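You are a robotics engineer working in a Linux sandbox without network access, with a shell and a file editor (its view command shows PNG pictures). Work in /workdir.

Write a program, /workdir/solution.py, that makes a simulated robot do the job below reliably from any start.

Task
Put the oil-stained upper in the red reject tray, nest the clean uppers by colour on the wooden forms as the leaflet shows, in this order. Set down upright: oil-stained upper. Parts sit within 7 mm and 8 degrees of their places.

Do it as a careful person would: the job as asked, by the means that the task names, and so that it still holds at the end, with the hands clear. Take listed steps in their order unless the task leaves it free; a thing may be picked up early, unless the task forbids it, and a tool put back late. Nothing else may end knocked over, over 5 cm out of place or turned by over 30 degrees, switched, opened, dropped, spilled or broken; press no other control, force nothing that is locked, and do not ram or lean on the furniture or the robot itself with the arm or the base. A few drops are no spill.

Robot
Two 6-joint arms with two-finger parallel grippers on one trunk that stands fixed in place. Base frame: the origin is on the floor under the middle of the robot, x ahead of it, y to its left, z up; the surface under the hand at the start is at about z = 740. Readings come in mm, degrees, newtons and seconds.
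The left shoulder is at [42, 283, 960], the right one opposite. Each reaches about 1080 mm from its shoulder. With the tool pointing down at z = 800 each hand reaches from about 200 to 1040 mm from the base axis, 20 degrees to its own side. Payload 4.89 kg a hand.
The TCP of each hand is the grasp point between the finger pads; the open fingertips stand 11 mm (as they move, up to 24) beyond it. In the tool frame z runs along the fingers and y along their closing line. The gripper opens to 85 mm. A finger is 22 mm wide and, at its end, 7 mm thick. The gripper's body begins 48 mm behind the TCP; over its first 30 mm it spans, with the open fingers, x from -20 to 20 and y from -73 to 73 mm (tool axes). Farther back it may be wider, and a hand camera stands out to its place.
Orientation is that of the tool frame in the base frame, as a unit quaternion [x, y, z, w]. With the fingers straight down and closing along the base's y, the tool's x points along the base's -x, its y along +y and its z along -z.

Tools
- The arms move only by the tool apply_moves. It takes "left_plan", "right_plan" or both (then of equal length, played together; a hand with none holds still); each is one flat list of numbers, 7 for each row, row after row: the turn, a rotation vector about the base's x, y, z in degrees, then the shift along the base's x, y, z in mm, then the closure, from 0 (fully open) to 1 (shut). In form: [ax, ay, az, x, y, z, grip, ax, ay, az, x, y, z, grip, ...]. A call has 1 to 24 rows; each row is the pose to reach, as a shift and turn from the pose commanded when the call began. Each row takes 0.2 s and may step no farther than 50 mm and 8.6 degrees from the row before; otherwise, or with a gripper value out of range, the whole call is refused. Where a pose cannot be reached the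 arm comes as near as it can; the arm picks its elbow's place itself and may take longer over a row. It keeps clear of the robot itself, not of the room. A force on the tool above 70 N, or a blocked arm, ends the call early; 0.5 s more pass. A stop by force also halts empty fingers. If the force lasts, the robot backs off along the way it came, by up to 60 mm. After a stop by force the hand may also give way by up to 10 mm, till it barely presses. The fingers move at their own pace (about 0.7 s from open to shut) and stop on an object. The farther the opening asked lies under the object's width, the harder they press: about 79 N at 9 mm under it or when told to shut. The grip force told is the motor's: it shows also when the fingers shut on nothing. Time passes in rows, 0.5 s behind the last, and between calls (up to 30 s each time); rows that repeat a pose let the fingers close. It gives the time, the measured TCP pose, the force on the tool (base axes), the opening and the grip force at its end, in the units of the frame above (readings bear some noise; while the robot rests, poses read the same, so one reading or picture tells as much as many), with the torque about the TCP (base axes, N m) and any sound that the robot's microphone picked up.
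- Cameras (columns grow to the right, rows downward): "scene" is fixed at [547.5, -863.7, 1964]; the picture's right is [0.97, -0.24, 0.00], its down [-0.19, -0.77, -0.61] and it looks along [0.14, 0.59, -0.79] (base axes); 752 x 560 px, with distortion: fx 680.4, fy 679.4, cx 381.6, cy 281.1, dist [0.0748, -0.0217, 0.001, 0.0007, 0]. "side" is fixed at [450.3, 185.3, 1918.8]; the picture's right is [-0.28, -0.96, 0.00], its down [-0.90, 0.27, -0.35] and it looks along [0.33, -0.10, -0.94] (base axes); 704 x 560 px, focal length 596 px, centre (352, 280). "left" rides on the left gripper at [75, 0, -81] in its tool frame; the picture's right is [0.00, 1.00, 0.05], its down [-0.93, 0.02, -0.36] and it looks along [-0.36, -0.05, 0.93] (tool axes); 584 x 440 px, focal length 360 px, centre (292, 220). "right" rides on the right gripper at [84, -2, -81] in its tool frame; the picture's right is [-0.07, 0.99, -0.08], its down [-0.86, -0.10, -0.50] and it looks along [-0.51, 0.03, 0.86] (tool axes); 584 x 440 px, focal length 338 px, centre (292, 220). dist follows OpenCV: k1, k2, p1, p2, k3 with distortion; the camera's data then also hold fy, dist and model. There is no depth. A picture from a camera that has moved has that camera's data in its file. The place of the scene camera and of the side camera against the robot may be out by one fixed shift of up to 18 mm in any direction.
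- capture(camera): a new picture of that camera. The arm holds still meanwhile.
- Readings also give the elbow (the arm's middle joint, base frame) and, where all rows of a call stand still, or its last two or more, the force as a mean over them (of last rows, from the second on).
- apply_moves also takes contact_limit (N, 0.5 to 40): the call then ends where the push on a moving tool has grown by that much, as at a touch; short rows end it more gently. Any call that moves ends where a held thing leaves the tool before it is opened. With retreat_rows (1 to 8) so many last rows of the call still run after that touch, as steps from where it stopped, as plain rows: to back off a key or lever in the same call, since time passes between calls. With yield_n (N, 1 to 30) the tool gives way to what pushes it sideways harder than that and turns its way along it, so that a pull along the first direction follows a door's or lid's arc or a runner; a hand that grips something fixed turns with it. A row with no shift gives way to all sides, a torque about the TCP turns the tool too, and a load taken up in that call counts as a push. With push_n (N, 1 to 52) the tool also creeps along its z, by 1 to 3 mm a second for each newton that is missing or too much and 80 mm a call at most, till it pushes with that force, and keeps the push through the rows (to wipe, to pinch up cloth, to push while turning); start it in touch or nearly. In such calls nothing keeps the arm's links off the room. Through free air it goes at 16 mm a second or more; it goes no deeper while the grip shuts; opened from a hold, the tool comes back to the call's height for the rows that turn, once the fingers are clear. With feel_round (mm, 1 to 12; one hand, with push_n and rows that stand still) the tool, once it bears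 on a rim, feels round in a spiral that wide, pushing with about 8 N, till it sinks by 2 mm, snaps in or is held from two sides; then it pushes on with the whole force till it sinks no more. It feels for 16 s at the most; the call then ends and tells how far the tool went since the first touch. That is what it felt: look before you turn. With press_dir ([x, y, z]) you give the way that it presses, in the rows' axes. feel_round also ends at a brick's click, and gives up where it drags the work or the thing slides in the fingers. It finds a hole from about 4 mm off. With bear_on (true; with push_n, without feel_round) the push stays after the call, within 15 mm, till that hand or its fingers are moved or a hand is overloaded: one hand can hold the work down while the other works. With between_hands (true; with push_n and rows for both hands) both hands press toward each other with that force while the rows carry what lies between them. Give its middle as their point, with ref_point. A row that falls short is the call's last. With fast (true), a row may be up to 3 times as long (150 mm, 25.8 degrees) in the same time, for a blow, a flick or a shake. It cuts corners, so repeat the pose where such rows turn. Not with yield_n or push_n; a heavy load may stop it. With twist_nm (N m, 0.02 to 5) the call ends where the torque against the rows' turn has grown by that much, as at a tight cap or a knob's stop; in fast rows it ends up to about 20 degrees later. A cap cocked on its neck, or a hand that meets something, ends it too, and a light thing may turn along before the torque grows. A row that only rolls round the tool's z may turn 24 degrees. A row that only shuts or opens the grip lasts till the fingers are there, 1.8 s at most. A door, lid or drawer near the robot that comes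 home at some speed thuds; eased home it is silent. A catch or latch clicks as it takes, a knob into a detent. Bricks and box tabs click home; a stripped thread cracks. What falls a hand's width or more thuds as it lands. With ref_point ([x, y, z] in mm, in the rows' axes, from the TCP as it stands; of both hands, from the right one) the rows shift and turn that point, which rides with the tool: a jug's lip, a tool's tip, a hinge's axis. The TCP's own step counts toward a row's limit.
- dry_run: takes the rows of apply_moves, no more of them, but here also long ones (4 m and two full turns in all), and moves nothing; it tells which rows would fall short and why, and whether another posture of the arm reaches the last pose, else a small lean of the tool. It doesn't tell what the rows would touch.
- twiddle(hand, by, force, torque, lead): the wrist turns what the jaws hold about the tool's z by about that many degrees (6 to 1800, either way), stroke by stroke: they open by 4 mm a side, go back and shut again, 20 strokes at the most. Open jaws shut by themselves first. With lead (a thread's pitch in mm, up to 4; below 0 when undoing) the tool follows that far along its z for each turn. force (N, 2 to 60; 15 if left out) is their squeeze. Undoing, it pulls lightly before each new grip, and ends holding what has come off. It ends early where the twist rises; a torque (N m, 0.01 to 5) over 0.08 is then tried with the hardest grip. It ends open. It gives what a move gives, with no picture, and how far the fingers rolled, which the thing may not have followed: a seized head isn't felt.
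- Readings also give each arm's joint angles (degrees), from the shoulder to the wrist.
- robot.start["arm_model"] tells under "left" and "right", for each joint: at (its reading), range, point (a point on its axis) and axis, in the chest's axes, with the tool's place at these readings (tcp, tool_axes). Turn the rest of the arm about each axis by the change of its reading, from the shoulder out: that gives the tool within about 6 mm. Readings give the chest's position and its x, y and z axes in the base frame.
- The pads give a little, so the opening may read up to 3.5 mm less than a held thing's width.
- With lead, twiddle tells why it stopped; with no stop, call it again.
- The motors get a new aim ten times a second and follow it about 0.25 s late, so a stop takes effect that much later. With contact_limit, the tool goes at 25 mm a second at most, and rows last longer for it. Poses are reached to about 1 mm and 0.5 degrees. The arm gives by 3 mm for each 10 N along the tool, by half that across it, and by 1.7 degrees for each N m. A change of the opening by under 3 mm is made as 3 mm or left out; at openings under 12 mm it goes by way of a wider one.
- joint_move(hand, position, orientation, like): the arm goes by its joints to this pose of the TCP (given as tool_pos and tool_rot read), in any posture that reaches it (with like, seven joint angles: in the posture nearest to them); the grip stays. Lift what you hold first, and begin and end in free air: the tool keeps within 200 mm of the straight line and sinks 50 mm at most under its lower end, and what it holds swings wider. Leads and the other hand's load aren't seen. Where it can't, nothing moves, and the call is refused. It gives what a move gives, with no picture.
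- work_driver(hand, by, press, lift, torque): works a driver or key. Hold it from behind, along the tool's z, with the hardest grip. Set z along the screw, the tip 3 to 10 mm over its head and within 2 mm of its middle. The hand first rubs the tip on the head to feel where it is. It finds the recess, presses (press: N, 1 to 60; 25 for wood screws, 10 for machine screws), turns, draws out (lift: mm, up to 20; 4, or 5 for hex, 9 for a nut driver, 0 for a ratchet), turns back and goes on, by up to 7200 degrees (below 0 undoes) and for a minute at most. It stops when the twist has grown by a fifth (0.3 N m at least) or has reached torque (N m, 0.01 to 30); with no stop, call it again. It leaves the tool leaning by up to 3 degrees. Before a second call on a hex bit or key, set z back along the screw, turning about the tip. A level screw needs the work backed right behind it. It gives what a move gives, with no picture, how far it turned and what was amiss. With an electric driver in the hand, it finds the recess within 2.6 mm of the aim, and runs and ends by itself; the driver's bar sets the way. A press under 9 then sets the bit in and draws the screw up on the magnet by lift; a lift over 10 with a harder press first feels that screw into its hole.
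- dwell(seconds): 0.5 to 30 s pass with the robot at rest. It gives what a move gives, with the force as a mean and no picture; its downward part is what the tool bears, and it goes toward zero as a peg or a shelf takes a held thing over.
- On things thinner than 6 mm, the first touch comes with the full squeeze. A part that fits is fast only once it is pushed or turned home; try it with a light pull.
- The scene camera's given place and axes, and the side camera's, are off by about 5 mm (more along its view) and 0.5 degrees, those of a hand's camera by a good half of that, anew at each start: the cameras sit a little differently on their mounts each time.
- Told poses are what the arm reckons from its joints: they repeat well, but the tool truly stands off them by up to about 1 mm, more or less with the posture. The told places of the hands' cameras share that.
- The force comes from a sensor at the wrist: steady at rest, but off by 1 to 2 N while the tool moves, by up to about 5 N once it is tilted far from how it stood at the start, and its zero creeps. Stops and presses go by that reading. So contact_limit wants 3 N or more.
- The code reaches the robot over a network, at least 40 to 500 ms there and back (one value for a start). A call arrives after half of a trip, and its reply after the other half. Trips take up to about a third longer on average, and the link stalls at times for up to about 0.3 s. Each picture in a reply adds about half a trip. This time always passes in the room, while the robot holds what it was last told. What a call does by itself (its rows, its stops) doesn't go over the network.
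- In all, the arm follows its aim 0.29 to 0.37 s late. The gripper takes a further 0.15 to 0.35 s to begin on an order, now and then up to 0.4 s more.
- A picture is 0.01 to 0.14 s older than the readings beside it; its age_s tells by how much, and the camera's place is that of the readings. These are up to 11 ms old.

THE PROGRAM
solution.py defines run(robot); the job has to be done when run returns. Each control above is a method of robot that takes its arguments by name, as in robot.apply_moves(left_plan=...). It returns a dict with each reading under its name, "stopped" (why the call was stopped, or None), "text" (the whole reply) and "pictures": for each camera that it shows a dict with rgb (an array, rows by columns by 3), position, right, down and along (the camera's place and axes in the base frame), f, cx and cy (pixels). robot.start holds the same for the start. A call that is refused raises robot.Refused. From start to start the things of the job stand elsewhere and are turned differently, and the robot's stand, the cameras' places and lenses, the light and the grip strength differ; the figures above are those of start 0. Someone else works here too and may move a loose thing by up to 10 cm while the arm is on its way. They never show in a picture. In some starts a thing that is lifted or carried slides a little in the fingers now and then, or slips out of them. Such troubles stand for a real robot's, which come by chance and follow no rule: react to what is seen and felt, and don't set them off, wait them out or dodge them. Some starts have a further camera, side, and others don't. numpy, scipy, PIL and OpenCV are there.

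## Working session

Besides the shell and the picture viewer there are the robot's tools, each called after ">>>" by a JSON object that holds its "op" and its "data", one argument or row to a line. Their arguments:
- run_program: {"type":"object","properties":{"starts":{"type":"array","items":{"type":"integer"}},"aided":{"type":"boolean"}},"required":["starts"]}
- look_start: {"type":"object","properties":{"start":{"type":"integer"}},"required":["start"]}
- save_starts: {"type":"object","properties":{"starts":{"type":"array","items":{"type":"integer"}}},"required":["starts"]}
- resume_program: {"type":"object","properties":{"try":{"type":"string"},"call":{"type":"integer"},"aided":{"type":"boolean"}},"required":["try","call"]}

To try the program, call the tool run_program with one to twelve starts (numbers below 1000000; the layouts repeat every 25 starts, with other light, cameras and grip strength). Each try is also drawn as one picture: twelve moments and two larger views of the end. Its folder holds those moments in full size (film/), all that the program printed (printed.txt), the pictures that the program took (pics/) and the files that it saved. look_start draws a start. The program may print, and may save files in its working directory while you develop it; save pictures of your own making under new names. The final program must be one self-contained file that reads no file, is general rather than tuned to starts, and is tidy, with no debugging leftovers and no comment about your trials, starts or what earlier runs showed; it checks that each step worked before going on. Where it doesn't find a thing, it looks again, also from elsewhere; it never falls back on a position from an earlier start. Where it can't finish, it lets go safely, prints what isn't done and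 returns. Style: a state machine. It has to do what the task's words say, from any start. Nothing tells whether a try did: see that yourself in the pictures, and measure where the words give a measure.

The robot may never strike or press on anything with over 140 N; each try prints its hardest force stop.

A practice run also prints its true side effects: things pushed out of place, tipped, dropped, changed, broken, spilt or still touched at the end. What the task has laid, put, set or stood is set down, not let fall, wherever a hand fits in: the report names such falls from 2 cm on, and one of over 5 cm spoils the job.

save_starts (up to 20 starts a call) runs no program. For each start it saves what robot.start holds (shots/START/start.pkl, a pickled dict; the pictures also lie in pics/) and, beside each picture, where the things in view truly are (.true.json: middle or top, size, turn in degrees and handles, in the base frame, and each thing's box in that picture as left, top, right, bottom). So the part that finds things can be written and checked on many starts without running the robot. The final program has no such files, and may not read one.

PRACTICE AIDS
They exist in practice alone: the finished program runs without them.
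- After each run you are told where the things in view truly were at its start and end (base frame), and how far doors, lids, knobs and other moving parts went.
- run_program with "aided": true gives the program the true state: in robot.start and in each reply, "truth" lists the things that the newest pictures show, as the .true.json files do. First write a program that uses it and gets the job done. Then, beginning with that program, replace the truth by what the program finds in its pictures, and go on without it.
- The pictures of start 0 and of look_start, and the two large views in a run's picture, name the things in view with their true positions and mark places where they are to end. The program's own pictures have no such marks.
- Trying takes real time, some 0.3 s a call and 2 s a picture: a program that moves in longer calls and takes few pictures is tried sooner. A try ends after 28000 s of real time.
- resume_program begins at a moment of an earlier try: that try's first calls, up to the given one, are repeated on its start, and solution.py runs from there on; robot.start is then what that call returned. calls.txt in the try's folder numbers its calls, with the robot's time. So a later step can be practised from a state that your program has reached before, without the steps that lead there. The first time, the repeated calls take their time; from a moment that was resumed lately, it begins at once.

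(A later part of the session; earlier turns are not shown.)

```bash
cd /workdir && cat src/i_job.py
```

```text
# ------------------------------------------------------------------------------------------------
# The job, as a state machine: each state is a method that returns the next one
# ------------------------------------------------------------------------------------------------

# Views for the left hand, mirrored for the right one: x, y, z, yaw and lean.
PARKED = (400, 640, 1120, 0, 0)
SURVEYS = [
    [(440, 560, 1160, 10, 0), (640, 600, 1150, 0, 5), (780, 480, 1150, 0, 18), (620, 220, 1150, 60, 5),
     (660, 420, 1130, -75, 0), (740, 130, 1100, -15, 15), (460, 170, 1160, -10, 0)],
    [(540, 660, 1170, -25, 5), (720, 640, 1130, -45, 12), (800, 300, 1140, 30, 15), (640, 40, 1140, 10, 10),
     (500, 330, 1180, 50, 0)],
]
TOUCH = 5.0             # newtons
SEATED_WITHIN = (0.55, 0.7, 0.85, 0.95)     # shares of what is allowed, from the first attempt on
MOST_SETBACKS = 14      # since the job last got a step further


class Job:
    def __init__(self, robot):
        self.arms = Arms(robot)
        self.scene = None
        self.transfer = None
        self.load = None        # the held upper, posed in the tool frame
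        self.held_width = None
        self.doubts = []        # where things may not be as they are known
        self.furthest = 0       # the most uppers that have been in place
        self.setbacks = 0
        self.misfits = 0        # how often the next upper has been set down too far off

    def run(self):
        state = self.survey
        while state:
            log('%6.1f #%d' % (self.arms.reading['time_s'], len(REC.calls) - 1), state.__name__)
            state = state()

    # --- States ---

    def survey(self):
        pictures = []
        for views in SURVEYS:
            pictures += self.sweep(views)
            self.scene = read_scene(pictures, self.arms.mounts) or self.scene
            if self.scene and not self.scene.missing():
                break
        if DEBUG: snapshot(self)
        return self.choose if self.scene else self.finish

    def choose(self):
        scene = self.scene
        if self.setbacks > MOST_SETBACKS:
            return self.finish
        if self.doubts:
            return self.search_nearby
        place, astray = scene.next_place(), scene.astray()
        due = [upper for upper in astray if upper.home == place and upper.pose.tilt < UPRIGHT and self.misfits < 3]
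        self.transfer = plan_transfer(scene, due, place) or plan_transfer(scene, astray, None)
        if not self.transfer and scene.missing():
            return self.search_everywhere
        if not self.transfer and not place:
            return self.inspect
        self.transfer = self.transfer or plan_transfer(scene, scene.waiting(place), place)
        if DEBUG: describe(self.transfer)
        return self.approach if self.transfer else self.make_room

    def make_room(self):
        """No upper that is due can be taken, so one of their neighbours is moved aside."""
        scene = self.scene
        due = scene.waiting(scene.next_place())
        neighbours = [other for other in scene.loose if any(
            0 < np.linalg.norm(other.middle - upper.neck) < 190 for upper in due)]
        self.transfer = plan_transfer(scene, neighbours, None)
        self.setback("No hand can get at the next upper", due[0].middle)
        if DEBUG: describe(self.transfer)
        return self.approach if self.transfer else self.choose if self.setbacks < 4 else self.finish

    def approach(self):
        upper, hand = self.transfer.upper, self.transfer.hand
        if not self.travel(hand, self.transfer.grasp.before(upper)):
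            return self.setback("The hand did not get to the upper", upper.middle)
        seen = self.sighted(WIDE, (10, 8))
        if not seen:
            return self.setback("The upper is not where it was", upper.middle)
        upper.pose = seen
        return self.grasp

    def grasp(self):
        upper, hand, grasp = self.transfer.upper, self.transfer.hand, self.transfer.grasp
        self.arms.open_to(hand, grasp.opening)
        rows = [grasp.before(upper)] + rows_between(grasp.before(upper), grasp.on(upper))
        if self.arms.follow(hand, rows, contact_limit=TOUCH) and (grasp.pinch or self.sighted(NEAR, (12, 10))):
            self.arms.squeeze(hand, 0.0 if grasp.pinch else NECK_WIDTH)
            log('   width', self.arms.opening(hand), self.arms.reading[f"{hand}_finger_force"])
            if self.holds():
                self.load = upper.at(self.arms.tool(hand).inverse() @ upper.pose)
                self.held_width = self.arms.opening(hand)
                if upper in self.scene.astray() and self.misfits not in (1, 2):
                    self.doubts.append(upper.middle)
                return self.carry
        self.let_go()
        self.scene.loose.remove(upper)
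        return self.setback("The fingers did not get the upper", upper.middle)

    def carry(self):
        transfer, hand = self.transfer, self.transfer.hand
        above = transfer.target.raised(transfer.entry())
        arrived = (self.arms.go(hand, self.arms.tool(hand).raised(HOVER)) and self.keep_hold()
                   and self.travel(hand, above @ self.load.pose.inverse(), [transfer.upper]))
        if not self.keep_hold():
            return self.lost()
        if not arrived:
            return self.turn_back("The upper could not be brought to its place")
        if DEBUG: snapshot(self)
        return self.sight_tray if transfer.place == "tray" else self.set_down

    def sight_tray(self):
        scene, picture = self.scene, self.arms.look(self.transfer.hand)
        tray = replace(scene.tray)
        hidden = hidden_by(picture, scene.uppers() + [self.load.at(picture.tool @ self.load.pose)])
        match = fit(tray, [picture], [hidden], STANDING, NEAR)
        log('   tray under the load', match, fmt(scene.tray.pose.inverse() @ tray.pose))
        if match.points > 20 and (match.share < NO_MATCH or not tray.pose.is_near(scene.tray.pose, 12, 6)):
            return self.turn_back("The tray is not where it was")
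        return self.set_down

    def set_down(self):
        transfer, hand = self.transfer, self.transfer.hand
        seat = transfer.target @ self.load.pose.inverse()
        above = seat.raised(transfer.entry())
        slowly = [seat.raised(height) for height in np.arange(8, -26, -1.5)]
        self.arms.follow(hand, [above] + rows_between(above, seat.raised(10)) + slowly, contact_limit=TOUCH)
        log('   touch', (self.arms.tool(hand).pos - seat.pos).round(1), self.arms.reading[f"{hand}_contact_force"], self.arms.opening(hand))
        if not self.holds():
            return self.lost()
        if self.arms.tool(hand).pos[2] > seat.pos[2] + 16 and not self.turned_back():
            return self.turn_back("The upper met something above its place")
        transfer.upper.pose = transfer.target
        self.let_go()
        return self.verify

    def verify(self):
        scene, upper, place = self.scene, self.transfer.upper, self.transfer.place
        pictures = []
        for yaws in ((-80, 80), (-30, 30)):
            pictures += self.look_at(self.transfer.hand, upper.middle, yaws)
            seen, match = scene.refit(upper, pictures, SEATED)
            if match.share > GOOD_MATCH and match.points > 60:
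                break
        if DEBUG: snapshot(self)
        log('   seen', match, fmt(upper.pose.inverse() @ seen.pose))
        if match.share < FAIR_MATCH or match.points < 40 or scene.is_double(seen, [upper]):
            scene.loose.remove(upper)
            return self.setback("The upper is not seen where it was set down", upper.middle)
        upper.pose = scene.settled(seen.pose) if place is None else seen.pose
        if place is None:
            self.setbacks += 1
            return self.choose
        if place == "tray":
            scene.follow_tray(pictures)
        log('   misfit', round(scene.misfit(upper, place), 2))
        if scene.misfit(upper, place) > SEATED_WITHIN[min(self.misfits, 3)]:
            self.misfits += 1
            return self.setback("The upper sits off its place")
        scene.loose.remove(upper)
        scene.placed[place].append(upper)
        self.misfits = 0
        if sum(map(len, scene.placed.values())) > self.furthest:
            self.furthest, self.setbacks = self.furthest + 1, 0
        return self.choose

    def search_nearby(self):
        spot = np.append(self.doubts[-1][:2], self.scene.table + 55)
        self.doubts = [doubt for doubt in self.doubts if np.hypot(*(doubt - spot)[:2]) > 60]
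        yaws = np.array((-110, -40, 40, 110)) + 15 * (self.setbacks % 3 - 1)
        if DEBUG: snapshot(self)
        self.scene.refresh(self.look_at(self.nearest_hand(spot), spot, yaws), cells_around(spot, 240))
        if DEBUG: snapshot(self)
        return self.choose

    def search_everywhere(self):
        scene, known = self.scene, list(self.scene.loose)
        if DEBUG: snapshot(self)
        scene.refresh(self.sweep(SURVEYS[self.setbacks % 4 // 2]))
        if DEBUG: snapshot(self)
        self.doubts += [upper.middle for upper in scene.astray() if upper not in known]
        return self.setback("An upper is nowhere to be seen", scene.hint) if scene.missing() else self.choose

    def inspect(self):
        scene = self.scene
        for holder in (scene.board, scene.tray):
            spot = holder.pose.pos + 50 * UP
            scene.refresh(self.look_at(self.nearest_hand(spot), spot, (-80, 0, 80)), cells_around(spot, 120))
        if DEBUG: snapshot(self)
        return self.setback("An upper has left its place") if scene.loose or scene.missing() else self.finish

    def finish(self):
        for hand in HANDS:
            self.park(hand)
        if not self.scene:
            print("Not done: the board, the tray, the leaflet or the uppers were not found; nothing was moved.")
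            return None
        short = {place: count - len(self.scene.placed[place]) for place, count in WANTED.items()}
        for place in filter(short.get, short):
            print("Not done: the oil-stained upper is not in its place in the reject tray." if place == "tray" else
                  f"Not done: {short[place]} of the {WANTED[place]} clean {place} uppers are not nested on their form.")
        if not any(short.values()):
            print("Done: the oil-stained upper stands in the reject tray and the clean uppers are nested by colour.")
        return None

    # --- When something goes wrong ---

    def setback(self, what, where=None):
        log('  SETBACK', what, None if where is None else where.round())
        print(f"{what}.")
        self.setbacks += 1
        if where is not None:
            self.doubts.append(where)
        return self.choose

    def lost(self):
        where = self.arms.tool(self.transfer.hand).apply(self.load.middle)
        self.scene.loose.remove(self.transfer.upper)
        self.let_go()
        return self.setback("An upper slipped out of the fingers", where)

    def turned_back(self):
        return self.transfer.target is self.transfer.upper.pose

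    def turn_back(self, what):
        """Brings the held upper back to where it came from; failing that, lowers it where it is."""
        transfer, hand = self.transfer, self.transfer.hand
        self.setback(what, transfer.target.pos)
        if not self.turned_back():
            self.transfer = replace(transfer, target=transfer.upper.pose, place=None)
            return self.carry
        tool = self.arms.tool(hand)
        self.arms.go(hand, tool.raised(self.scene.table - tool.pos[2]), contact_limit=TOUCH)
        self.scene.loose.remove(transfer.upper)
        self.let_go()
        return self.setback("The upper was set down on the way", tool.pos)

    # --- Holding ---

    def holds(self):
        """A pinched wall is too thin to be felt; there the look after setting down has to tell."""
        return self.transfer.grasp.pinch or self.arms.holds(self.transfer.hand)

    def keep_hold(self):
        """Tells whether the upper is still held. If it has slid, takes note and tightens the grip."""
        hand = self.transfer.hand
        if 25 < self.arms.opening(hand) < self.held_width - 0.8:
            self.arms.squeeze(hand, self.arms.opening(hand))
            slide = (self.held_width - self.arms.opening(hand)) / NECK_TAPER
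            log('   slid', round(slide, 1))
            self.load.pose, self.held_width = self.load.pose.shifted((0, 0, min(slide, 15))), self.arms.opening(hand)
        return self.holds()

    def let_go(self):
        hand, grasp = self.transfer.hand, self.transfer.grasp
        tool, self.load = self.arms.tool(hand), None
        self.arms.open_to(hand, grasp.opening)
        self.arms.go(hand, grasp.backed_off(tool))
        self.arms.open_to(hand, FULLY_OPEN)

    # --- Moving and looking ---

    def nearest_hand(self, point):
        """The hand on the side of a point; near the middle, the one that is already there."""
        return min(HANDS, key=lambda hand: np.linalg.norm(self.arms.tool(hand).pos - point) - 1.5 * SIDE[hand] * point[1])

    def travel(self, hand, pose, without=()):
        """Brings a hand to a pose, once the other one is out of the way."""
        return self.park(HANDS[1 - HANDS.index(hand)]) and self.drive(hand, pose, self.load, without)

    def park(self, hand):
        parked = fixed_view(hand, PARKED)
        if self.drive(hand, parked):
            return True
        tool = self.arms.tool(hand)
        self.arms.go(hand, tool.raised(max(parked.pos[2] - tool.pos[2], 0)))
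        return self.arms.tool(hand).pos[2] > parked.pos[2] - 100 and self.arms.swing(hand, parked)

    def drive(self, hand, pose, load=None, without=()):
        start = self.arms.tool(hand)
        if start.is_near(pose, 2, 1):
            return True
        way = find_way(hand, start, pose, self.scene and Obstacles(self.scene, without), load)
        if DEBUG and way is None: log('   no way', hand, start.pos.round(), pose.pos.round())
        return way is not None and self.arms.follow(hand, way)

    def sweep(self, views):
        return [self.arms.look(hand) for hand in HANDS for view in views if self.travel(hand, fixed_view(hand, view))]

    def look_at(self, hand, point, yaws):
        """Pictures of a point along some directions, counted from that toward the leaflet."""
        views = viewpoints(hand, point, self.scene.leaflet.yaw + np.array(yaws), Obstacles(self.scene))
        now = heading(self.arms.tool(hand))
        if views and abs(wrap(heading(views[0]) - now)) > abs(wrap(heading(views[-1]) - now)):
            views.reverse()
        return [self.arms.look(hand) for view in views if self.travel(hand, view)]

    def sighted(self, reaches, within):
        """The upper's pose as the hand sees it from where it is, or None unless it is about as it was."""
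        upper = self.transfer.upper
        seen, match = self.scene.refit(upper, [self.arms.look(self.transfer.hand)], reaches=reaches)
        log('   sighted', match, upper.pose.local(seen.pose.pos).round(1), round(wrap(seen.pose.yaw - upper.pose.yaw), 1))
        if upper in self.scene.astray():
            return upper.pose if match.points < 50 or match.share > NO_MATCH and upper.pose.is_near(seen.pose, 16, 12) else None
        return self.scene.settled(seen.pose) if match.share > GOOD_MATCH and upper.pose.is_near(seen.pose, *within) else None


def fixed_view(hand, view):
    x, y, z, yaw, lean = view
    return Pose(np.array([x, SIDE[hand] * y, z], float), tool_rot(SIDE[hand] * yaw, lean))


def run(robot):
    Job(robot).run()
```

```bash
cd /workdir && cat src/g_plan.py src/h_arms.py
```

```text
# ------------------------------------------------------------------------------------------------
# Choosing grasps and ways
# ------------------------------------------------------------------------------------------------

FULLY_OPEN = 85.3
CLOSING_TIPS = box_corners((-11, 11), (-30, 30), (21,))
CAMERA = np.array([80.0, 0.0, -82.0])           # roughly, in the tool frame
CAMERA_AIM = np.array([-0.276, 0.0, 0.961])     # the middle of what it sees past the fingers
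ARM_RADII = np.array([55, 48, 48, 48, 62, 62, 62], float)
LOAD_POINTS = upper_skin(np.array([0, 30, 60, 84])[:, None], np.arange(-180, 180, 20)).reshape(-1, 3)
APPROACH = 55.0         # how far above its grasp the open hand takes its last look
HOVER = 18.0            # room under a held upper before it is lowered
ROW_SHIFT, ROW_TURN = 42.0, 7.5
UPRIGHT, LYING = 20.0, 50.0     # the tilts below and above which an upper counts as such
COMFORT_RADIUS = 600.0
STOP_COST = 6.0         # of setting an upper down and taking it anew
AWKWARD = 9.0           # the cost above which such a stop is considered


@lru_cache
def hand_balls(opening):
    """The hand with its camera as balls in the tool frame: x, y, z and radius."""
    half, tip = opening / 2, finger_tip(opening)
    finger = [(x, half + y, tip - back, 7) for x in (-5, 5) for y, back in ((5, 6), (6, 19))] + [
        (0, half + 11, tip - 35, 13), (0, half + 14, tip - 50, 19), (0, half / 2 + 30, -62, 23)]
    body = [(0, 0, -72, 30), (0, 0, -105, 45), (0, 0, -150, 42), (0, 0, -195, 45), (82, 0, -88, 31), (55, 0, -120, 22)]
    return np.vstack([finger, np.multiply(finger, (1, -1, 1, 1)), body])


@dataclass(frozen=True, eq=False)
class Grasp:
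    """A hold on an upper: the tool's pose from its neck, in its axes, and the opening on the way in."""
    tool: Pose
    opening: float
    cost: float
    pinch: bool = False

    def on(self, upper):
        return Pose(upper.neck, upper.pose.rot) @ Pose(upper.scale * self.tool.pos, self.tool.rot)

    def backed_off(self, tool):
        """Where the hand comes from and goes back to."""
        return tool.shifted(APPROACH * (UP if (tool @ self.tool.inverse()).tilt < UPRIGHT else -tool.rot[:, 2]))

    def before(self, upper):
        return self.backed_off(self.on(upper))

    def stands_it_up(self):
        return self.tool.rot[2, 2] < -0.1

    def clears_the_upper(self):
        balls = hand_balls(self.opening)
        return np.all(SKIN.query(self.tool.apply(balls[:, :3]) + NECK)[0] > balls[:, 3] - 2)


def neck_grasps(leans, opening):
    """Grasps from the toe, the heel and the sides, for pairs of a lean and how far short the fingers stay."""
    for (facing, penalty), skew, (lean, short) in product(
            ((180, 0.0), (0, 0.7), (90, 8.0), (-90, 8.0)), (0, -15, 15, -30, 30), leans):
        for lean in {lean, -lean}:
            rot = tool_rot(facing + skew, lean)
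            cost = (lean / 30) ** 2 + (skew / 22) ** 2 + short / 2 + penalty + max(lean, 0) / 40
            yield Grasp(Pose(-short * rot[:, 2], rot), opening, cost)


def rim_pinches():
    """Holds with one finger inside the open end, good for getting a lying upper out of a tight spot."""
    for angle, skew, side in product(range(-180, 180, 20), (0, -25, 25, -50, 50), (-1, 1)):
        rim, inward, onward = upper_skin([0, 16, 0], [angle, angle, angle + 2])
        normal = np.cross(onward - rim, inward - rim)
        normal, along = normal / np.linalg.norm(normal), np.cross(normal, onward - rim)
        along /= np.linalg.norm(along)
        rot = turn(normal, skew) @ np.column_stack([side * np.cross(normal, along), side * normal, along])
        yield Grasp(Pose(rim + 7 * along - NECK, rot), 26.0, 30 + (skew / 22) ** 2, pinch=True)


SKIN = cKDTree(SURFACES["black"])
GRASPS = list(neck_grasps([(0, 0), (15, 0), (30, 0), (45, 0), (55, 0), *product((50, 60), (8, 15))], FULLY_OPEN))
GRASPS_IF_LYING = list(filter(Grasp.clears_the_upper, [
    *neck_grasps(product((0, 25, 50, 60, 70, 80, 95, 110), (2, 8, 14)), 76.0), *rim_pinches()]))


def arm_gap(hand, tool, obstacles, opening=FULLY_OPEN):
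    """The joints for a tool pose and the room around arm and hand there; None if out of reach."""
    joints = solve_joints(hand, tool)
    if joints is None:
        return None, 0.0
    (elbow, *wrist), balls = arm_chain(hand, joints)[1], hand_balls(opening)
    centres = [tool.apply(balls[:, :3]), np.linspace(elbow, wrist[0], 5), wrist[1:]]
    return joints, obstacles.gap(np.vstack(centres), np.append(balls[:, 3], ARM_RADII))


def stance_cost(hand, tool, rise, obstacles, opening=FULLY_OPEN):
    """How awkward it is to work at a tool pose and rise from it; infinite if it cannot be done."""
    if tool.rot[2, 2] > 0.1 or tool.apply(CLOSING_TIPS)[:, 2].min() < obstacles.table + 3:
        return np.inf
    joints, gap = arm_gap(hand, tool, obstacles, opening)
    above = None if joints is None or gap < 4 else solve_joints(hand, tool.raised(rise))
    if above is None:
        return np.inf
    slack = np.minimum(np.minimum(joints, above) - JOINT_LOW, JOINT_HIGH - np.maximum(joints, above))
    return ((30 - gap) / 13) ** 2 + (np.maximum(0, 1 - slack / (10, 10, 22, 15, 15, 10)) ** 2).sum() * 4


def heading(tool):
    return np.degrees(np.arctan2(-tool.rot[0, 1], tool.rot[1, 1]))


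def blend(start, end, swing, share):
    """A pose on the way from start to end, while the tool swings by that angle about the vertical."""
    pose = start.toward(Pose(end.pos, turn_z(-swing) @ end.rot), share)
    return Pose(pose.pos, turn_z(share * swing) @ pose.rot)


def rows_between(start, end, swing=0.0):
    twist = np.hypot(swing, angle_between(start.rot, turn_z(-swing) @ end.rot))
    count = int(np.ceil(max(start.distance(end) / ROW_SHIFT, twist / ROW_TURN, 1)))
    return [blend(start, end, swing, (i + 1) / count) for i in range(count)]


def straight_ways(hand, start, end):
    shortest = wrap(heading(end) - heading(start))
    return [rows_between(start, end, swing) for swing in (shortest, shortest - 360 * np.sign(shortest))]


def bent_ways(hand, start, end):
    """Ways by a stop at a comfortable reach, turning all along or at the stop."""
    middle = (start.pos + end.pos) / 2
    outward = (middle - shoulder(hand)) * (1, 1, 0)
    stop = middle + outward * (COMFORT_RADIUS / np.linalg.norm(outward) - 1)
    shortest = wrap(heading(end) - heading(start))
    for swing in (shortest, shortest - 360 * np.sign(shortest)):
        before, between, after = (Pose(stop, blend(start, end, swing, share).rot) for share in (0, 0.5, 1))
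        yield rows_between(start, between, swing / 2) + rows_between(between, end, swing / 2)
        yield rows_between(start, before) + rows_between(before, after, swing) + rows_between(after, end)


def jointwise_ways(hand, start, end):
    ends = [solve_joints(hand, pose, slack=6.0) for pose in (start, end)]
    if ends[0] is not None and ends[1] is not None:
        coarse = [arm_chain(hand, joints)[0] for joints in np.linspace(*ends, 9)]
        pace = max(max(a.distance(b) / ROW_SHIFT, angle_between(a.rot, b.rot) / ROW_TURN)
                   for a, b in zip(coarse, coarse[1:]))
        yield [arm_chain(hand, joints)[0] for joints in np.linspace(*ends, int(8 * pace) + 2)[1:]]


def way_is_free(hand, start, rows, obstacles, load):
    """Whether the arm can follow the rows; only what rises or sinks at the ends may pass close to things."""
    joints = [solve_joints(hand, pose) for pose in rows]
    if any(angles is None for angles in joints):
        return False
    first = solve_joints(hand, start, slack=6.0)
    if np.abs(np.diff(joints if first is None else [first] + joints, axis=0)).max(initial=0) > 45:
        return False
    for before, pose in zip([start] + rows, rows):
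        if np.hypot(*(pose.pos - before.pos)[:2]) < 1 and angle_between(before.rot, pose.rot) < 1:
            continue
        for tool in (before.toward(pose, 0.5), pose):
            near_end = min(tool.distance(start), tool.distance(rows[-1])) < 30
            if obstacles and arm_gap(hand, tool, obstacles)[1] < (3 if near_end else 14):
                return False
            if load and obstacles.gap((tool @ load.pose).apply(LOAD_POINTS * load.scale), 0.0) < 14:
                return False
    return True


def find_way(hand, start, end, obstacles, load=None):
    """Rows from start to end that keep the arm and a load, posed in the tool frame, off the obstacles."""
    for ways in (straight_ways, bent_ways, jointwise_ways) if load else (straight_ways, jointwise_ways, bent_ways):
        for height in min(start.pos[2], end.pos[2]) + np.array([0, 30, 60, 90, 120, 150, 190, 240]):
            over_start, over_end = (pose.raised(max(height - pose.pos[2], 0)) for pose in (start, end))
            rise = rows_between(start, over_start) if height > start.pos[2] + 1 else []
            sink = rows_between(over_end, end) if height > end.pos[2] else []
            for rows in ways(hand, over_start, over_end):
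                if way_is_free(hand, start, rise + rows + sink, obstacles, load):
                    return rise + rows + sink
    return None


def viewpoints(hand, point, yaws, obstacles):
    """Unlike tool poses that show a point from the side, looking along the yaws or as nearly so as can be."""
    options = sorted(product(range(-90, 91, 15), (25, 15, 5, 35, -10), (370, 440, 510)),
                     key=lambda option: abs(option[0]) + 2 * abs(option[1] - 25) + option[2] / 5)
    views = []
    for yaw in sorted(yaws, key=abs, reverse=True):
        for swerve, lean, distance in options:
            rot = tool_rot(yaw + swerve, lean)
            view = Pose(point - rot @ (CAMERA + distance * CAMERA_AIM), rot)
            if all(angle_between(rot, other.rot) > 28 for other in views) and stance_cost(hand, view, 0, obstacles) < 2:
                views.append(view)
                break
    return sorted(views, key=heading)


@dataclass
class Transfer:
    """One upper taken with one hand and set down at a pose: in a place, or on the table if that is None."""
    upper: Thing
    hand: str
    grasp: Grasp
    target: Pose
    place: str = None

    def pick(self):
        return self.grasp.on(self.upper)

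    def entry(self):
        """How far the upper has to be lowered from clear above."""
        return entry_depth(self.place, self.upper.scale)


def entry_depth(place, scale):
    return {None: 0.0, "tray": TRAY_HEIGHT}.get(place, UPPER_HEIGHT) * scale + HOVER


def stances(upper, rise, obstacles, choices):
    """Those choices of a hand and a grasp that can work on an upper as it is posed, with their costs."""
    costs = {}
    for hand, grasp in choices:
        cost = stance_cost(hand, grasp.on(upper), rise, obstacles, grasp.opening)
        if np.isfinite(cost) and (upper.pose.tilt < UPRIGHT or arm_gap(hand, grasp.before(upper), obstacles)[1] > 4):
            costs[hand, grasp] = cost + grasp.cost / 2
    return costs


def cheapest(costs, each):
    """The cheapest few choices for each hand."""
    ranked = sorted(costs, key=costs.get)
    return [choice for hand in HANDS for choice in [choice for choice in ranked if choice[0] == hand][:each]]


def laid_down(upper, rot):
    """An upper with such a tilt, laid on the floor at the origin with its neck toward +x."""
    rot = turn_z(-np.degrees(np.arctan2(rot[1, 2], rot[0, 2]))) @ rot
    turned = upper.at(Pose(np.zeros(3), rot))
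    return upper.at(Pose(-np.append(turned.middle[:2], turned.place(LOAD_POINTS)[:, 2].min()), rot))


class Options:
    """The transfers that bring one upper on toward a place, or upright onto the table, with their costs."""

    def __init__(self, scene, upper, place):
        self.scene, self.upper, self.place = scene, upper, place
        self.obstacles = Obstacles(scene, [upper])
        self.lying = upper.pose.tilt > LYING
        self.choices = [(hand, grasp) for hand in HANDS for grasp in (GRASPS_IF_LYING if self.lying else GRASPS)]
        self.picks = {} if scene.on_top_of(upper) else stances(upper, 130.0, self.obstacles, self.choices)

    def free_spots(self, toward, count):
        """Spots on the table with room all round, as nearly as can be on the way to a point."""
        may_hide_one = self.upper in self.scene.astray()
        free = (self.scene.edge_distance > 105) & ~self.scene.covered(100, () if may_hide_one else [self.upper])
        free &= footprint(self.scene.leaflet, (-2000, -160), (-2000, 2000))
        spots = GRID[::8, ::8][free[::8, ::8]]
        detours = sum(np.linalg.norm(spots - point[:2], axis=1) for point in (self.upper.pose.pos, toward))
        return [(spots[index], detours[index] / 400) for index in np.argsort(detours)[:count]]

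    def endings(self, choices):
        """Poses in which the upper may end, each with the choices that can set it there."""
        if self.place is None:
            goals = [Pose.flat(*spot, self.scene.table, yaw) for spot, _ in self.free_spots(self.upper.pose.pos, 60)[::3]
                     for yaw in range(0, 360, 45)]
            obstacles = self.obstacles
        else:
            goals = [goal for goal in self.scene.goal(self.place) if not self.scene.on_top_of(self.upper, goal)]
            obstacles = Obstacles(self.scene, [self.upper] + self.scene.placed[self.place])
        rise = entry_depth(self.place, self.upper.scale) + 40 * (self.place is None) + 10
        return [(goal, stances(self.upper.at(goal), rise, obstacles, choices)) for goal in goals]

    def direct(self):
        picks = {choice: cost for choice, cost in self.picks.items() if choice[1].stands_it_up()}
        for goal, costs in self.endings(list(picks) if self.place else cheapest(picks, 12)):
            for choice, cost in costs.items():
                yield (self.picks[choice] + cost + self.upper.pose.distance(goal) / 400,
                       Transfer(self.upper, *choice, goal, self.place))

    def by_a_stop(self):
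        """Transfers to a stop on the table from which another grasp or the other hand does better."""
        first = cheapest(self.picks, 4)
        for goal, last in self.endings(self.choices):
            for spot, detour in self.free_spots(goal.pos, 30):
                for yaw in goal.yaw + np.arange(0, 360, 45):
                    stop = self.upper.at(Pose.flat(*spot, self.scene.table, yaw))
                    onward = stances(stop, 130.0, self.obstacles, cheapest(last, 4))
                    yield from self.stops_at(stop, first, [cost + last[choice] + detour for choice, cost in onward.items()])

    def turned_round(self):
        """Transfers that lay a lying upper where it can be taken so as to stand it up."""
        first = cheapest(self.picks, 8)
        held, rested = laid_down(self.upper, self.upper.pose.rot), laid_down(self.upper, turn((1, 0, 0), 109))
        raising = [(hand, grasp) for hand, grasp in self.choices if grasp.stands_it_up()
                   and abs(grasp.tool.rot[0, 1]) > 0.99 and grasp.on(rested).rot[2, 2] < -0.75]
        for (spot, detour), yaw in product(self.free_spots(self.upper.pose.pos, 90)[::3], range(0, 360, 45)):
            frame = Pose.flat(*spot, self.scene.table, yaw)
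            onward = stances(rested.at(frame @ rested.pose), 130.0, self.obstacles, raising)
            yield from self.stops_at(held.at(frame @ held.pose), first,
                                     [cost + detour - len(onward) / 4 for cost in onward.values()])

    def stops_at(self, stop, choices, later_costs):
        for choice, cost in stances(stop, 60.0, self.obstacles, choices if later_costs else []).items():
            yield STOP_COST + self.picks[choice] + cost + min(later_costs), Transfer(self.upper, *choice, stop.pose)

    def best(self, offers):
        for cost, transfer in sorted(offers, key=lambda offer: offer[0])[:40]:
            start, end = transfer.pick(), transfer.grasp.on(self.upper.at(transfer.target))
            load = self.upper.at(start.inverse() @ self.upper.pose)
            if find_way(transfer.hand, start.raised(HOVER), end.raised(transfer.entry()), self.obstacles, load):
                return cost, transfer
        return np.inf, None


def plan_transfer(scene, uppers, place):
    """The easiest transfer that brings one of some uppers on toward a place, or None."""
    options = [option for option in (Options(scene, upper, place) for upper in uppers) if option.picks]
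    plans = [(np.inf, None)] + [option.best(option.direct()) for option in options]
    for index, option in enumerate(sorted(options, key=lambda option: min(option.picks.values()))):
        if min(cost for cost, _ in plans) < (AWKWARD if place and index == 0 else np.inf):
            break
        if place or option.lying:
            plans.append(option.best(option.by_a_stop() if place else option.turned_round()))
    log('   costs', np.round([cost for cost, _ in plans[1:]], 1))
    return min(plans, key=lambda plan: plan[0])[1]


# ------------------------------------------------------------------------------------------------
# Moving the arms
# ------------------------------------------------------------------------------------------------

SQUEEZE = 7.5       # how far the opening asked lies under the width of what is held


class Arms:
    def __init__(self, robot):
        self.robot, self.reading = robot, robot.start
        self.closure = dict.fromkeys(HANDS, 0.0)
        self.mounts = {hand: np.zeros(6) for hand in HANDS}

    def tool(self, hand):
        return Pose(np.array(self.reading[f"{hand}_tool_pos"], float),
                    Rotation.from_quat(self.reading[f"{hand}_tool_rot"]).as_matrix())

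    def opening(self, hand):
        return self.reading[f"{hand}_grip_width"]

    def look(self, hand):
        data = self.robot.capture(camera=hand)["pictures"][hand]
        return Picture(data, hand, self.tool(hand), self.opening(hand), self.mounts[hand])

    def play(self, hand, poses, **guards):
        """Sends one call's rows; tells whether they ran to their end."""
        base = self.tool(hand)
        rows = [[*Rotation.from_matrix(pose.rot @ base.rot.T).as_rotvec(degrees=True), *(pose.pos - base.pos),
                 self.closure[hand]] for pose in poses]
        return self.attempt(self.robot.apply_moves, **{f"{hand}_plan": np.ravel(rows).tolist()}, **guards)

    def attempt(self, control, **arguments):
        try:
            self.reading = control(**arguments)
        except self.robot.Refused:
            log('   REFUSED', _tb.format_exc()[-300:])
            return False
        return not self.reading["stopped"]

    def swing(self, hand, pose):
        """Goes by the joints to a pose in free air, in the posture that the arm began with."""
        return self.attempt(self.robot.joint_move, hand=hand, position=pose.pos.tolist(),
                            orientation=Rotation.from_matrix(pose.rot).as_quat().tolist(),
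                            like=list(self.robot.start[f"{hand}_joint angles"]))

    def follow(self, hand, poses, **guards):
        """Moves through the poses; tells whether the hand got to the last one."""
        for first in range(0, len(poses), 22):
            chunk = poses[first:first + 22]
            if not self.play(hand, rows_between(self.tool(hand), chunk[0]) + chunk[1:], **guards):
                return False
            if not self.tool(hand).is_near(chunk[-1], 10, 4):
                return False
        return True

    def go(self, hand, pose, **guards):
        return self.follow(hand, rows_between(self.tool(hand), pose), **guards)

    def open_to(self, hand, opening):
        closure = float(np.clip(1 - opening / FULLY_OPEN, 0, 1))
        if closure != self.closure[hand]:
            self.closure[hand] = closure
            self.play(hand, [self.tool(hand)] * 3)

    def squeeze(self, hand, width):
        """Closes the fingers step by step on a thing of about this width, firmly but not hard."""
        asked = width - SQUEEZE
        for _ in range(4):
            self.open_to(hand, asked)
            if abs(self.opening(hand) - SQUEEZE - asked) < 3:
                break
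            asked = self.opening(hand) - SQUEEZE

    def holds(self, hand):
        return self.opening(hand) > 25 and self.reading[f"{hand}_finger_force"] > 4
```

```bash
cd /workdir && cat src/f_scene.py src/e_lost.py
```

```text
# ------------------------------------------------------------------------------------------------
# What is known of the work place
# ------------------------------------------------------------------------------------------------

WANTED = {"tray": 1, "black": 4, "brown": 5}    # uppers for each place, as the task and the leaflet give it
ALLOWED_SHIFT, ALLOWED_TURN = 7.0, 8.0
TABLE_HEIGHT = 740.0    # roughly; the survey measures it
GOOD_MATCH, FAIR_MATCH, NO_MATCH = 0.62, 0.48, 0.35
STAINED = 0.05
LEAST_GAIN = -1200.0    # mm^2; even a true upper loses some at its edges
SURFACES = {kind: np.vstack(parts)[::3] for kind, parts in BODIES.items()}
SURFACES["board"] = np.insert(lattice(*zip(-BOARD_HALF, BOARD_HALF), 10.0), 2, BOARD_TOP, axis=1)


class Scene:
    def __init__(self, table):
        self.table = table
        self.board = self.tray = self.leaflet = None
        self.forms = {}
        self.loose = []                                     # uppers that are not in their places yet
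        self.placed = {"tray": [], "black": [], "brown": []}
        self.edge_distance = np.zeros(GRID.shape[:2])       # how far each cell is inside the table's edge
        self.clutter = np.zeros((0, 3))
        self.hint = None                                    # where a missing upper is most likely to be

    def uppers(self):
        return self.loose + [upper for pile in self.placed.values() for upper in pile]

    def things(self, without=()):
        everything = self.uppers() + list(self.forms.values()) + [self.board, self.tray]
        return [thing for thing in everything if thing is not None and thing not in without]

    def waiting(self, place):
        return [upper for upper in self.loose if upper.home == place]

    def astray(self):
        """The loose uppers that do not stand on the table."""
        return [upper for upper in self.loose if not upper.pose.is_near(upper.pose.stood_at(self.table), 0.5, 0.5)]

    def short_of(self, place):
        return WANTED[place] - len(self.waiting(place) + self.placed[place])

    def missing(self):
        """The places for which too few uppers are known."""
        return [place for place in WANTED if self.short_of(place) > 0]

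    def next_place(self):
        """The tray first; then black and brown by turns, as in the leaflet."""
        if not self.placed["tray"]:
            return "tray"
        return min(filter(self.waiting, self.forms), key=lambda colour: len(self.placed[colour]), default=None)

    def goal(self, place):
        """The poses in which the next upper may end in the tray or on a form."""
        if place == "tray":
            return [self.tray.pose @ Pose.flat(0, 0, TRAY_FLOOR, yaw) for yaw in (0, 180)]
        form = self.forms[place]
        return [form.pose @ nested(len(self.placed[place]), form.scale)]

    def misfit(self, upper, place):
        """How far an upper is from the next free seat of a place, as a share of what the task allows."""
        return min(max(np.linalg.norm(upper.middle - upper.at(goal).middle) / ALLOWED_SHIFT,
                       angle_between(upper.pose.rot, goal.rot) / ALLOWED_TURN) for goal in self.goal(place))

    def on_top_of(self, upper, pose=None):
        """The loose uppers in the way of lifting an upper straight up, or of lowering it to a pose."""
        own = upper.at(pose or upper.pose).place(SURFACES[upper.kind])
        columns = cKDTree(own[:, :2])

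        def overhangs(points):
            gaps, nearest = columns.query(points[:, :2])
            return np.sum((gaps < 3) & (points[:, 2] > own[nearest, 2])) > max(5, np.sum(gaps < 3) / 2)

        return [other for other in self.loose if other is not upper and overhangs(other.place(SURFACES[other.kind]))]

    def covered(self, margin, without=()):
        """The cells within a margin of any known thing."""
        free = np.ones(GRID.shape[:2], bool)
        for thing in self.things(without):
            fill = np.zeros(GRID.shape[:2], np.uint8)
            fill_hull(fill, ((thing.place(SURFACES[thing.kind])[:, :2] - GRID[0, 0]) / CELL)[:, ::-1])
            free &= fill == 0
        return CELL * ndimage.distance_transform_edt(free) <= margin

    def map_table(self, pictures):
        """Finds the table's edges, and any heap of other things beside it."""
        in_front = footprint(self.leaflet, (-2000, LEAFLET_LENGTH * LEAFLET_SLOPE[0]), (-2000, 2000))
        grey = (colour_share(pictures, ["table"], level(self.table)) > 0.3) & in_front
        labels = ndimage.label(ndimage.binary_opening(grey | self.covered(0), iterations=3))[0]
        top = np.zeros(GRID.shape[:2], np.uint8)
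        fill_hull(top, np.argwhere(labels == labels[cell_of(self.board.pose.pos)])[:, ::-1])
        self.edge_distance = CELL * ndimage.distance_transform_edt(np.pad(top, 1))[1:-1, 1:-1]
        heap = (colour_share(pictures, ["warm"], level(self.table + 30)) > 0.6) & (top == 0) & in_front
        depth = CELL * ndimage.distance_transform_edt(ndimage.binary_opening(heap, iterations=4))
        self.clutter = np.column_stack([GRID[depth > 0], self.table + np.minimum(30 + 1.5 * depth[depth > 0], 150)])

    def refit(self, thing, pictures, freedom=STANDING, reaches=WIDE, start=None):
        """A copy of a thing fitted to the pictures, and how well it matches."""
        trial, others = thing.at(start or thing.pose), self.things([thing])
        pictures = [picture for picture in pictures if trial.silhouette(picture).any()]
        return trial, fit(trial, pictures, [confusion(trial, others, picture) for picture in pictures], freedom, reaches)

    def is_double(self, seen, without=()):
        """Whether an upper would take up the room of a known one, rather than sit on it or under it."""
        for upper in self.uppers():
            x, y, z = (seen.neck - upper.neck) @ upper.pose.rot
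            if upper not in without and np.hypot(x, y) < 30 and (-6 if upper in self.astray() else -60) < z < 6:
                return True
        return False

    def settled(self, pose):
        standing = pose.stood_at(self.table)
        return standing if pose.is_near(standing, 2.5, 3.0) else pose

    def refresh(self, pictures, region=EVERYWHERE):
        """Brings what is known of a region up to date."""
        self.follow_tray(pictures)
        for upper in list(self.loose):
            if region[cell_of(upper.pose.pos)]:
                self.recheck_loose(upper, pictures)
        self.find_missing(pictures, region)
        if not self.missing():
            for place, pile in self.placed.items():
                if pile and region[cell_of(pile[-1].pose.pos)]:
                    self.recheck_top(place, pictures)
            self.find_missing(pictures, region)

    def follow_tray(self, pictures):
        """Tells whether the pictures show the tray, and takes note if it has been moved."""
        seen, match = self.refit(self.tray, pictures)
        log('   tray', match, fmt(self.tray.pose.inverse() @ seen.pose))
        if match.points > 40 and match.share < GOOD_MATCH:
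            elsewhere = find_tray(pictures, self.table)
            seen, match = self.refit(self.tray, pictures, start=elsewhere and elsewhere.pose)
        shown = match.points > 40 and match.share > GOOD_MATCH
        if shown and not seen.pose.is_near(self.tray.pose, 2.5, 1.5):
            self.tray.pose = seen.pose
        return shown

    def recheck_loose(self, upper, pictures):
        freedom, least = (FALLEN, FAIR_MATCH) if upper in self.astray() else (STANDING, GOOD_MATCH)
        seen, match = self.refit(upper, pictures, freedom, NEAR)
        log('   loose', upper.kind, upper.pose.pos.round(), match)
        if match.points > 40 and match.share < least:
            self.loose.remove(upper)
        elif match.points > 100:
            upper.pose = self.settled(seen.pose)

    def recheck_top(self, place, pictures):
        top = self.placed[place][-1]
        if any(np.linalg.norm(upper.middle - top.middle) < 105 for upper in self.astray()):
            return
        self.placed[place].pop()
        seen, match = self.refit(top, pictures, SEATED)
        log('   top', place, match, round(self.misfit(seen, place), 2))
        if match.points < 60 or NO_MATCH < match.share < GOOD_MATCH:
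            self.placed[place].append(top)
        elif match.share > NO_MATCH and not self.is_double(seen):
            (self.placed[place] if self.misfit(seen, place) < 1 else self.loose).append(seen)

    def find_missing(self, pictures, region):
        if self.missing():
            region, known, reject_lost = region & (self.edge_distance > 0), len(self.loose), self.short_of("tray")
            self.loose += find_uppers(pictures, self.table, self.board.scale, region & ~self.covered(20),
                                      self.things(), GOOD_MATCH)
            for kind, places in (("black", ["black"]), ("brown", ["brown"]), ("reject", ["brown", "tray"])):
                if self.short_of(places[-1]) > 0 and sum(map(self.short_of, places)) > 0:
                    self.loose += self.find_fallen(kind, pictures, region)
            if reject_lost:
                self.tell_reject(self.loose[known:] or self.loose * (self.short_of("brown") < 0), pictures)

    def find_fallen(self, kind, pictures, region):
        """An upper in any pose, perhaps slipped over another one or a form, as a list of at most one."""
        evidence, scale = Evidence(pictures, kind, self.things(), self.leaflet), self.size_of(kind)
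        self.hint = evidence.strongest(self.table, region)
        seats = [upper.pose @ nested(1, scale) for upper in self.loose + self.placed["tray"]]
        seats += [self.goal(colour)[0] @ Pose.flat(0, 0, 0, yaw) for colour in self.forms for yaw in (-14, 0, 14)]
        poses = [] if self.hint is None else evidence.likely_poses(self.hint, self.table, scale)
        merits = {}
        for pose in poses + [seat for seat in seats if region[cell_of(seat.pos)]]:
            seen, match = self.refit(Thing(kind, pose, scale), pictures, FALLEN)
            seen, match = self.refit(seen, pictures, FALLEN, NEAR)
            gain = evidence.scores(seen.place([BULK]), seen.pose.rot[None], scale)[0]
            log('   fallen', kind, match, round(gain), seen.middle.round(), round(seen.pose.yaw), round(seen.pose.tilt), self.is_double(seen))
            if match.points > 60 and match.share > FAIR_MATCH and gain > LEAST_GAIN and not self.is_double(seen):
                merits[seen.at(self.settled(seen.pose))] = match.share + gain / 8000
        return sorted(merits, key=merits.get)[-1:]

    def size_of(self, kind):
        return (self.tray if kind == "reject" else self.board).scale

    def tell_reject(self, suspects, pictures):
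        """Marks the one that shows a stain as the reject."""
        stains = {upper: stain_share(upper, pictures, self.things([upper]))
                  for upper in suspects if upper.kind != "black"}
        log('   stains', np.round(sorted(stains.values()), 2))
        if max(stains.values(), default=0) > STAINED:
            for upper in stains:
                upper.kind = "reject" if upper is max(stains, key=stains.get) else "brown"
                upper.scale = self.size_of(upper.kind)
            self.recheck_loose(self.waiting("tray")[0], pictures)


def read_scene(pictures, mounts):
    """The scene as the survey shows it, or None if the board, the tray or the leaflet is not found."""
    scene = Scene(TABLE_HEIGHT)
    scene.board, scene.tray = find_board(pictures, scene.table), find_tray(pictures, scene.table)
    if not scene.board or not scene.tray:
        return None
    grey = votes(pictures, ["table"], level(scene.table))[1] > 0.5
    region = (ndimage.uniform_filter(grey.astype(float), 33) > 0.25) & ~scene.covered(15)
    scene.loose = find_uppers(pictures, scene.table, NOMINAL_SCALE, region, scene.things(), 0.45)
    if len(scene.loose) < 3:
        return None
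    scene.table = calibrate(scene.loose + [scene.tray], pictures, mounts)
    rough = scene.board.pose
    fits = []
    for offset in (0, -9, 9):
        scene.board = Thing("board", Pose.flat(*rough.apply((offset, 0, 0))[:2], scene.table, rough.yaw),
                            scene.loose[0].scale)
        fits.append(scene.refit(scene.board, pictures))
    scene.board, match = max(fits, key=lambda pair: pair[1].share)
    scene.leaflet = find_leaflet(pictures, scene.table, scene.board)
    log('board', match, [round(m.share, 2) for _, m in fits])
    if match.share < GOOD_MATCH or not scene.leaflet:
        return None
    scene.forms = find_forms(pictures, scene.board)
    scene.map_table(pictures)
    for upper in list(scene.loose):
        scene.recheck_loose(upper, pictures)
    scene.tell_reject(scene.loose, pictures)
    scene.find_missing(pictures, EVERYWHERE)
    standing = [upper for upper in scene.loose if upper not in scene.astray()]
    scene.table = calibrate([scene.board, scene.tray] + standing, pictures, mounts)
    scene.forms = find_forms(pictures, scene.board)
    return scene


class Obstacles:
    """The table, the wall behind the leaflet and the things, less those that are being handled."""

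    def __init__(self, scene, without=()):
        self.table, self.leaflet = scene.table, scene.leaflet
        borders = LEAFLET_SHEET[np.abs(LEAFLET_SHEET[:, 1]) == LEAFLET_HALF_WIDTH]
        stand = np.vstack([LEAFLET_SHEET] + [borders * (1, 1, share) for share in (0.2, 0.4, 0.6, 0.8)])
        points = [thing.place(SURFACES[thing.kind]) for thing in scene.things(without)]
        self.tree = cKDTree(np.vstack(points + [scene.clutter, self.leaflet.apply(stand)]))

    def gap(self, centres, radii):
        """The least room around a set of balls, up to 30 mm."""
        wall = LEAFLET_LENGTH * LEAFLET_SLOPE[0] + 10 - self.leaflet.local(centres)[:, 0]
        things = self.tree.query(centres, distance_upper_bound=np.max(radii) + 30)[0]
        return min(30.0, (np.min([wall, things, centres[:, 2] - self.table], axis=0) - radii).min())


# ------------------------------------------------------------------------------------------------
# Finding an upper that has fallen, however it lies
# ------------------------------------------------------------------------------------------------

BULK = np.array([-12.0, 0.0, 32.0])     # about the middle of an upper's volume


def shell_patches():
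    """Patches that cover an upper and its opening: their middles, and their normals times their areas."""
    heights, angles = (grid.ravel() for grid in np.meshgrid(np.arange(6, 84, 12), np.arange(-180, 180, 24)))
    leather = (heights > 10) | (np.abs(angles) > 65)
    heights, angles = heights[leather], angles[leather]
    areas = np.cross(upper_skin(heights, angles + 12) - upper_skin(heights, angles - 12),
                     upper_skin(heights + 6, angles) - upper_skin(heights - 6, angles))
    opening = np.vstack([share * upper_skin(0, np.arange(-180, 180, 36)) for share in (0.45, 0.87)])
    return np.vstack([upper_skin(heights, angles), opening]), np.vstack([areas] + [520 * UP] * len(opening))


PATCHES, PATCH_AREAS = shell_patches()


class Evidence:
    """What speaks for and against a further upper of a kind, pixel by pixel, beside the known things."""

    def __init__(self, pictures, kind, things, leaflet):
        self.leaflet = leaflet
        self.views = [(picture, self.weigh(picture, TONES[kind], things, leaflet)) for picture in pictures]

    @staticmethod
    def weigh(picture, tone, things, leaflet):
        """Two images: the evidence, and the distance of any tall thing that may hide the upper."""
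        expected, distance = np.full(picture.shape, "none"), np.full(picture.shape, 3000.0)
        ranges = {thing: 3000.0 if thing.kind in ("board", "tray") else
                  np.linalg.norm(thing.middle - picture.camera.pos) + 30 * (thing.kind == "form") for thing in things}
        for thing in sorted(things, key=ranges.get, reverse=True):
            shown = thing.silhouette(picture) > 0
            expected[shown], distance[shown] = TONES[thing.kind], ranges[thing]
            if thing.kind == "board":
                expected[thing.silhouette(picture, OUTLINES["board"]) > 0] = "dark"
        trust = 1 - 0.4 * picture.silhouette([leaflet.apply(LEAFLET_SHEET)])
        weight = np.full(picture.shape, -1.0)
        for name, strength in (("dark", 0.4 * (expected != "warm")), (tone, 1.0)):
            weight = np.where(picture.layer(name), (strength - grow(expected == name, 2)) * trust, weight)
        weight = cv2.GaussianBlur(weight * ~picture.fingers, (0, 0), 2.5)
        return np.dstack([weight, distance]).astype(np.float32)

    def strongest(self, table, region):
        """The point above a region of the table that most pictures show as unexplained, if any."""
        heights = table + np.arange(20, 170, 12)
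        points = np.stack([level(height)[::2, ::2] for height in heights], 2)
        total, views = np.zeros((2,) + points.shape[:-1])
        for picture, image in self.views:
            pixels = picture.project(points)
            weight = picture.read(image, pixels)[..., 0]
            total, views = total + np.minimum(weight, 2 * weight), views + picture.sees(pixels)
        total *= self.leaflet.local(points) @ np.cross(LEAFLET_SLOPE, (0, 1, 0)) > 20 - np.maximum(
            np.abs(self.leaflet.local(points)[..., 1]) - LEAFLET_HALF_WIDTH, 0) * 20
        score = ndimage.gaussian_filter(np.maximum(total - 1, 0) / (views + 2), 1.6) * region[::2, ::2, None]
        log('   strongest', points[np.unravel_index(score.argmax(), score.shape)], score.max())
        return points[np.unravel_index(score.argmax(), score.shape)] if score.max() > 0.002 else None

    def scores(self, middles, rots, scale):
        """For many poses at once, how much area in mm^2 an upper there would explain in each picture."""
        turned = rots.transpose(0, 2, 1)
        points, areas = middles[:, None] + scale * (PATCHES - BULK) @ turned, PATCH_AREAS @ turned
        total = np.zeros(len(middles))
        for picture, image in self.views:
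            rays = middles - picture.camera.pos
            ranges = np.linalg.norm(rays, axis=1, keepdims=True)
            weight, cover = np.moveaxis(picture.read(image, picture.project(points)), -1, 0)
            total += (np.abs(areas @ (rays / ranges)[..., None])[..., 0] * weight * (cover > ranges - 35)).sum(1)
        return total / (2 * len(self.views))

    def likely_poses(self, around, table, scale):
        """The best few unlike poses near a point, bred from random ones by ever smaller changes."""
        random = np.random.default_rng(0)
        quaternions = random.normal(size=(3000, 4)) * np.repeat([(1, 1, 1, 1), (0.15, 0.15, 1, 1)], 1500, axis=0)
        middles, rots = around + random.normal(0, 18, (3000, 3)), Rotation.from_quat(quaternions).as_matrix()
        scores = self.scores(middles, rots, scale)
        for spread, count in zip(np.geomspace(14, 2.5, 14), np.geomspace(60, 6, 14).astype(int)):
            kept = unlike_best(scores, rots, count)
            changes = random.normal(0, spread, (2, len(kept), 30, 3)) * (np.arange(30) > 0)[:, None]
            middles = (middles[kept, None] + 0.6 * changes[0]).reshape(-1, 3)
            rots = turn(changes[1].reshape(-1, 3), 1.0) @ np.repeat(rots[kept], 30, axis=0)
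            middles[:, 2] = np.maximum(middles[:, 2], table - scale * (rots[:, 2] @ (PATCHES - BULK).T).min(1))
            scores = self.scores(middles, rots, scale)
        log('   likely', scores[unlike_best(scores, rots, 4)].round())
        return [Pose(middles[i] - scale * rots[i] @ BULK, rots[i]) for i in unlike_best(scores, rots, 4)]


def unlike_best(scores, rots, count):
    kept, scores = [], scores.copy()
    while len(kept) < count and np.isfinite(scores.max()):
        kept.append(scores.argmax())
        scores[(rots * rots[kept[-1]]).sum((1, 2)) > 1 + 2 * np.cos(np.radians(25))] = -np.inf
    return kept
```

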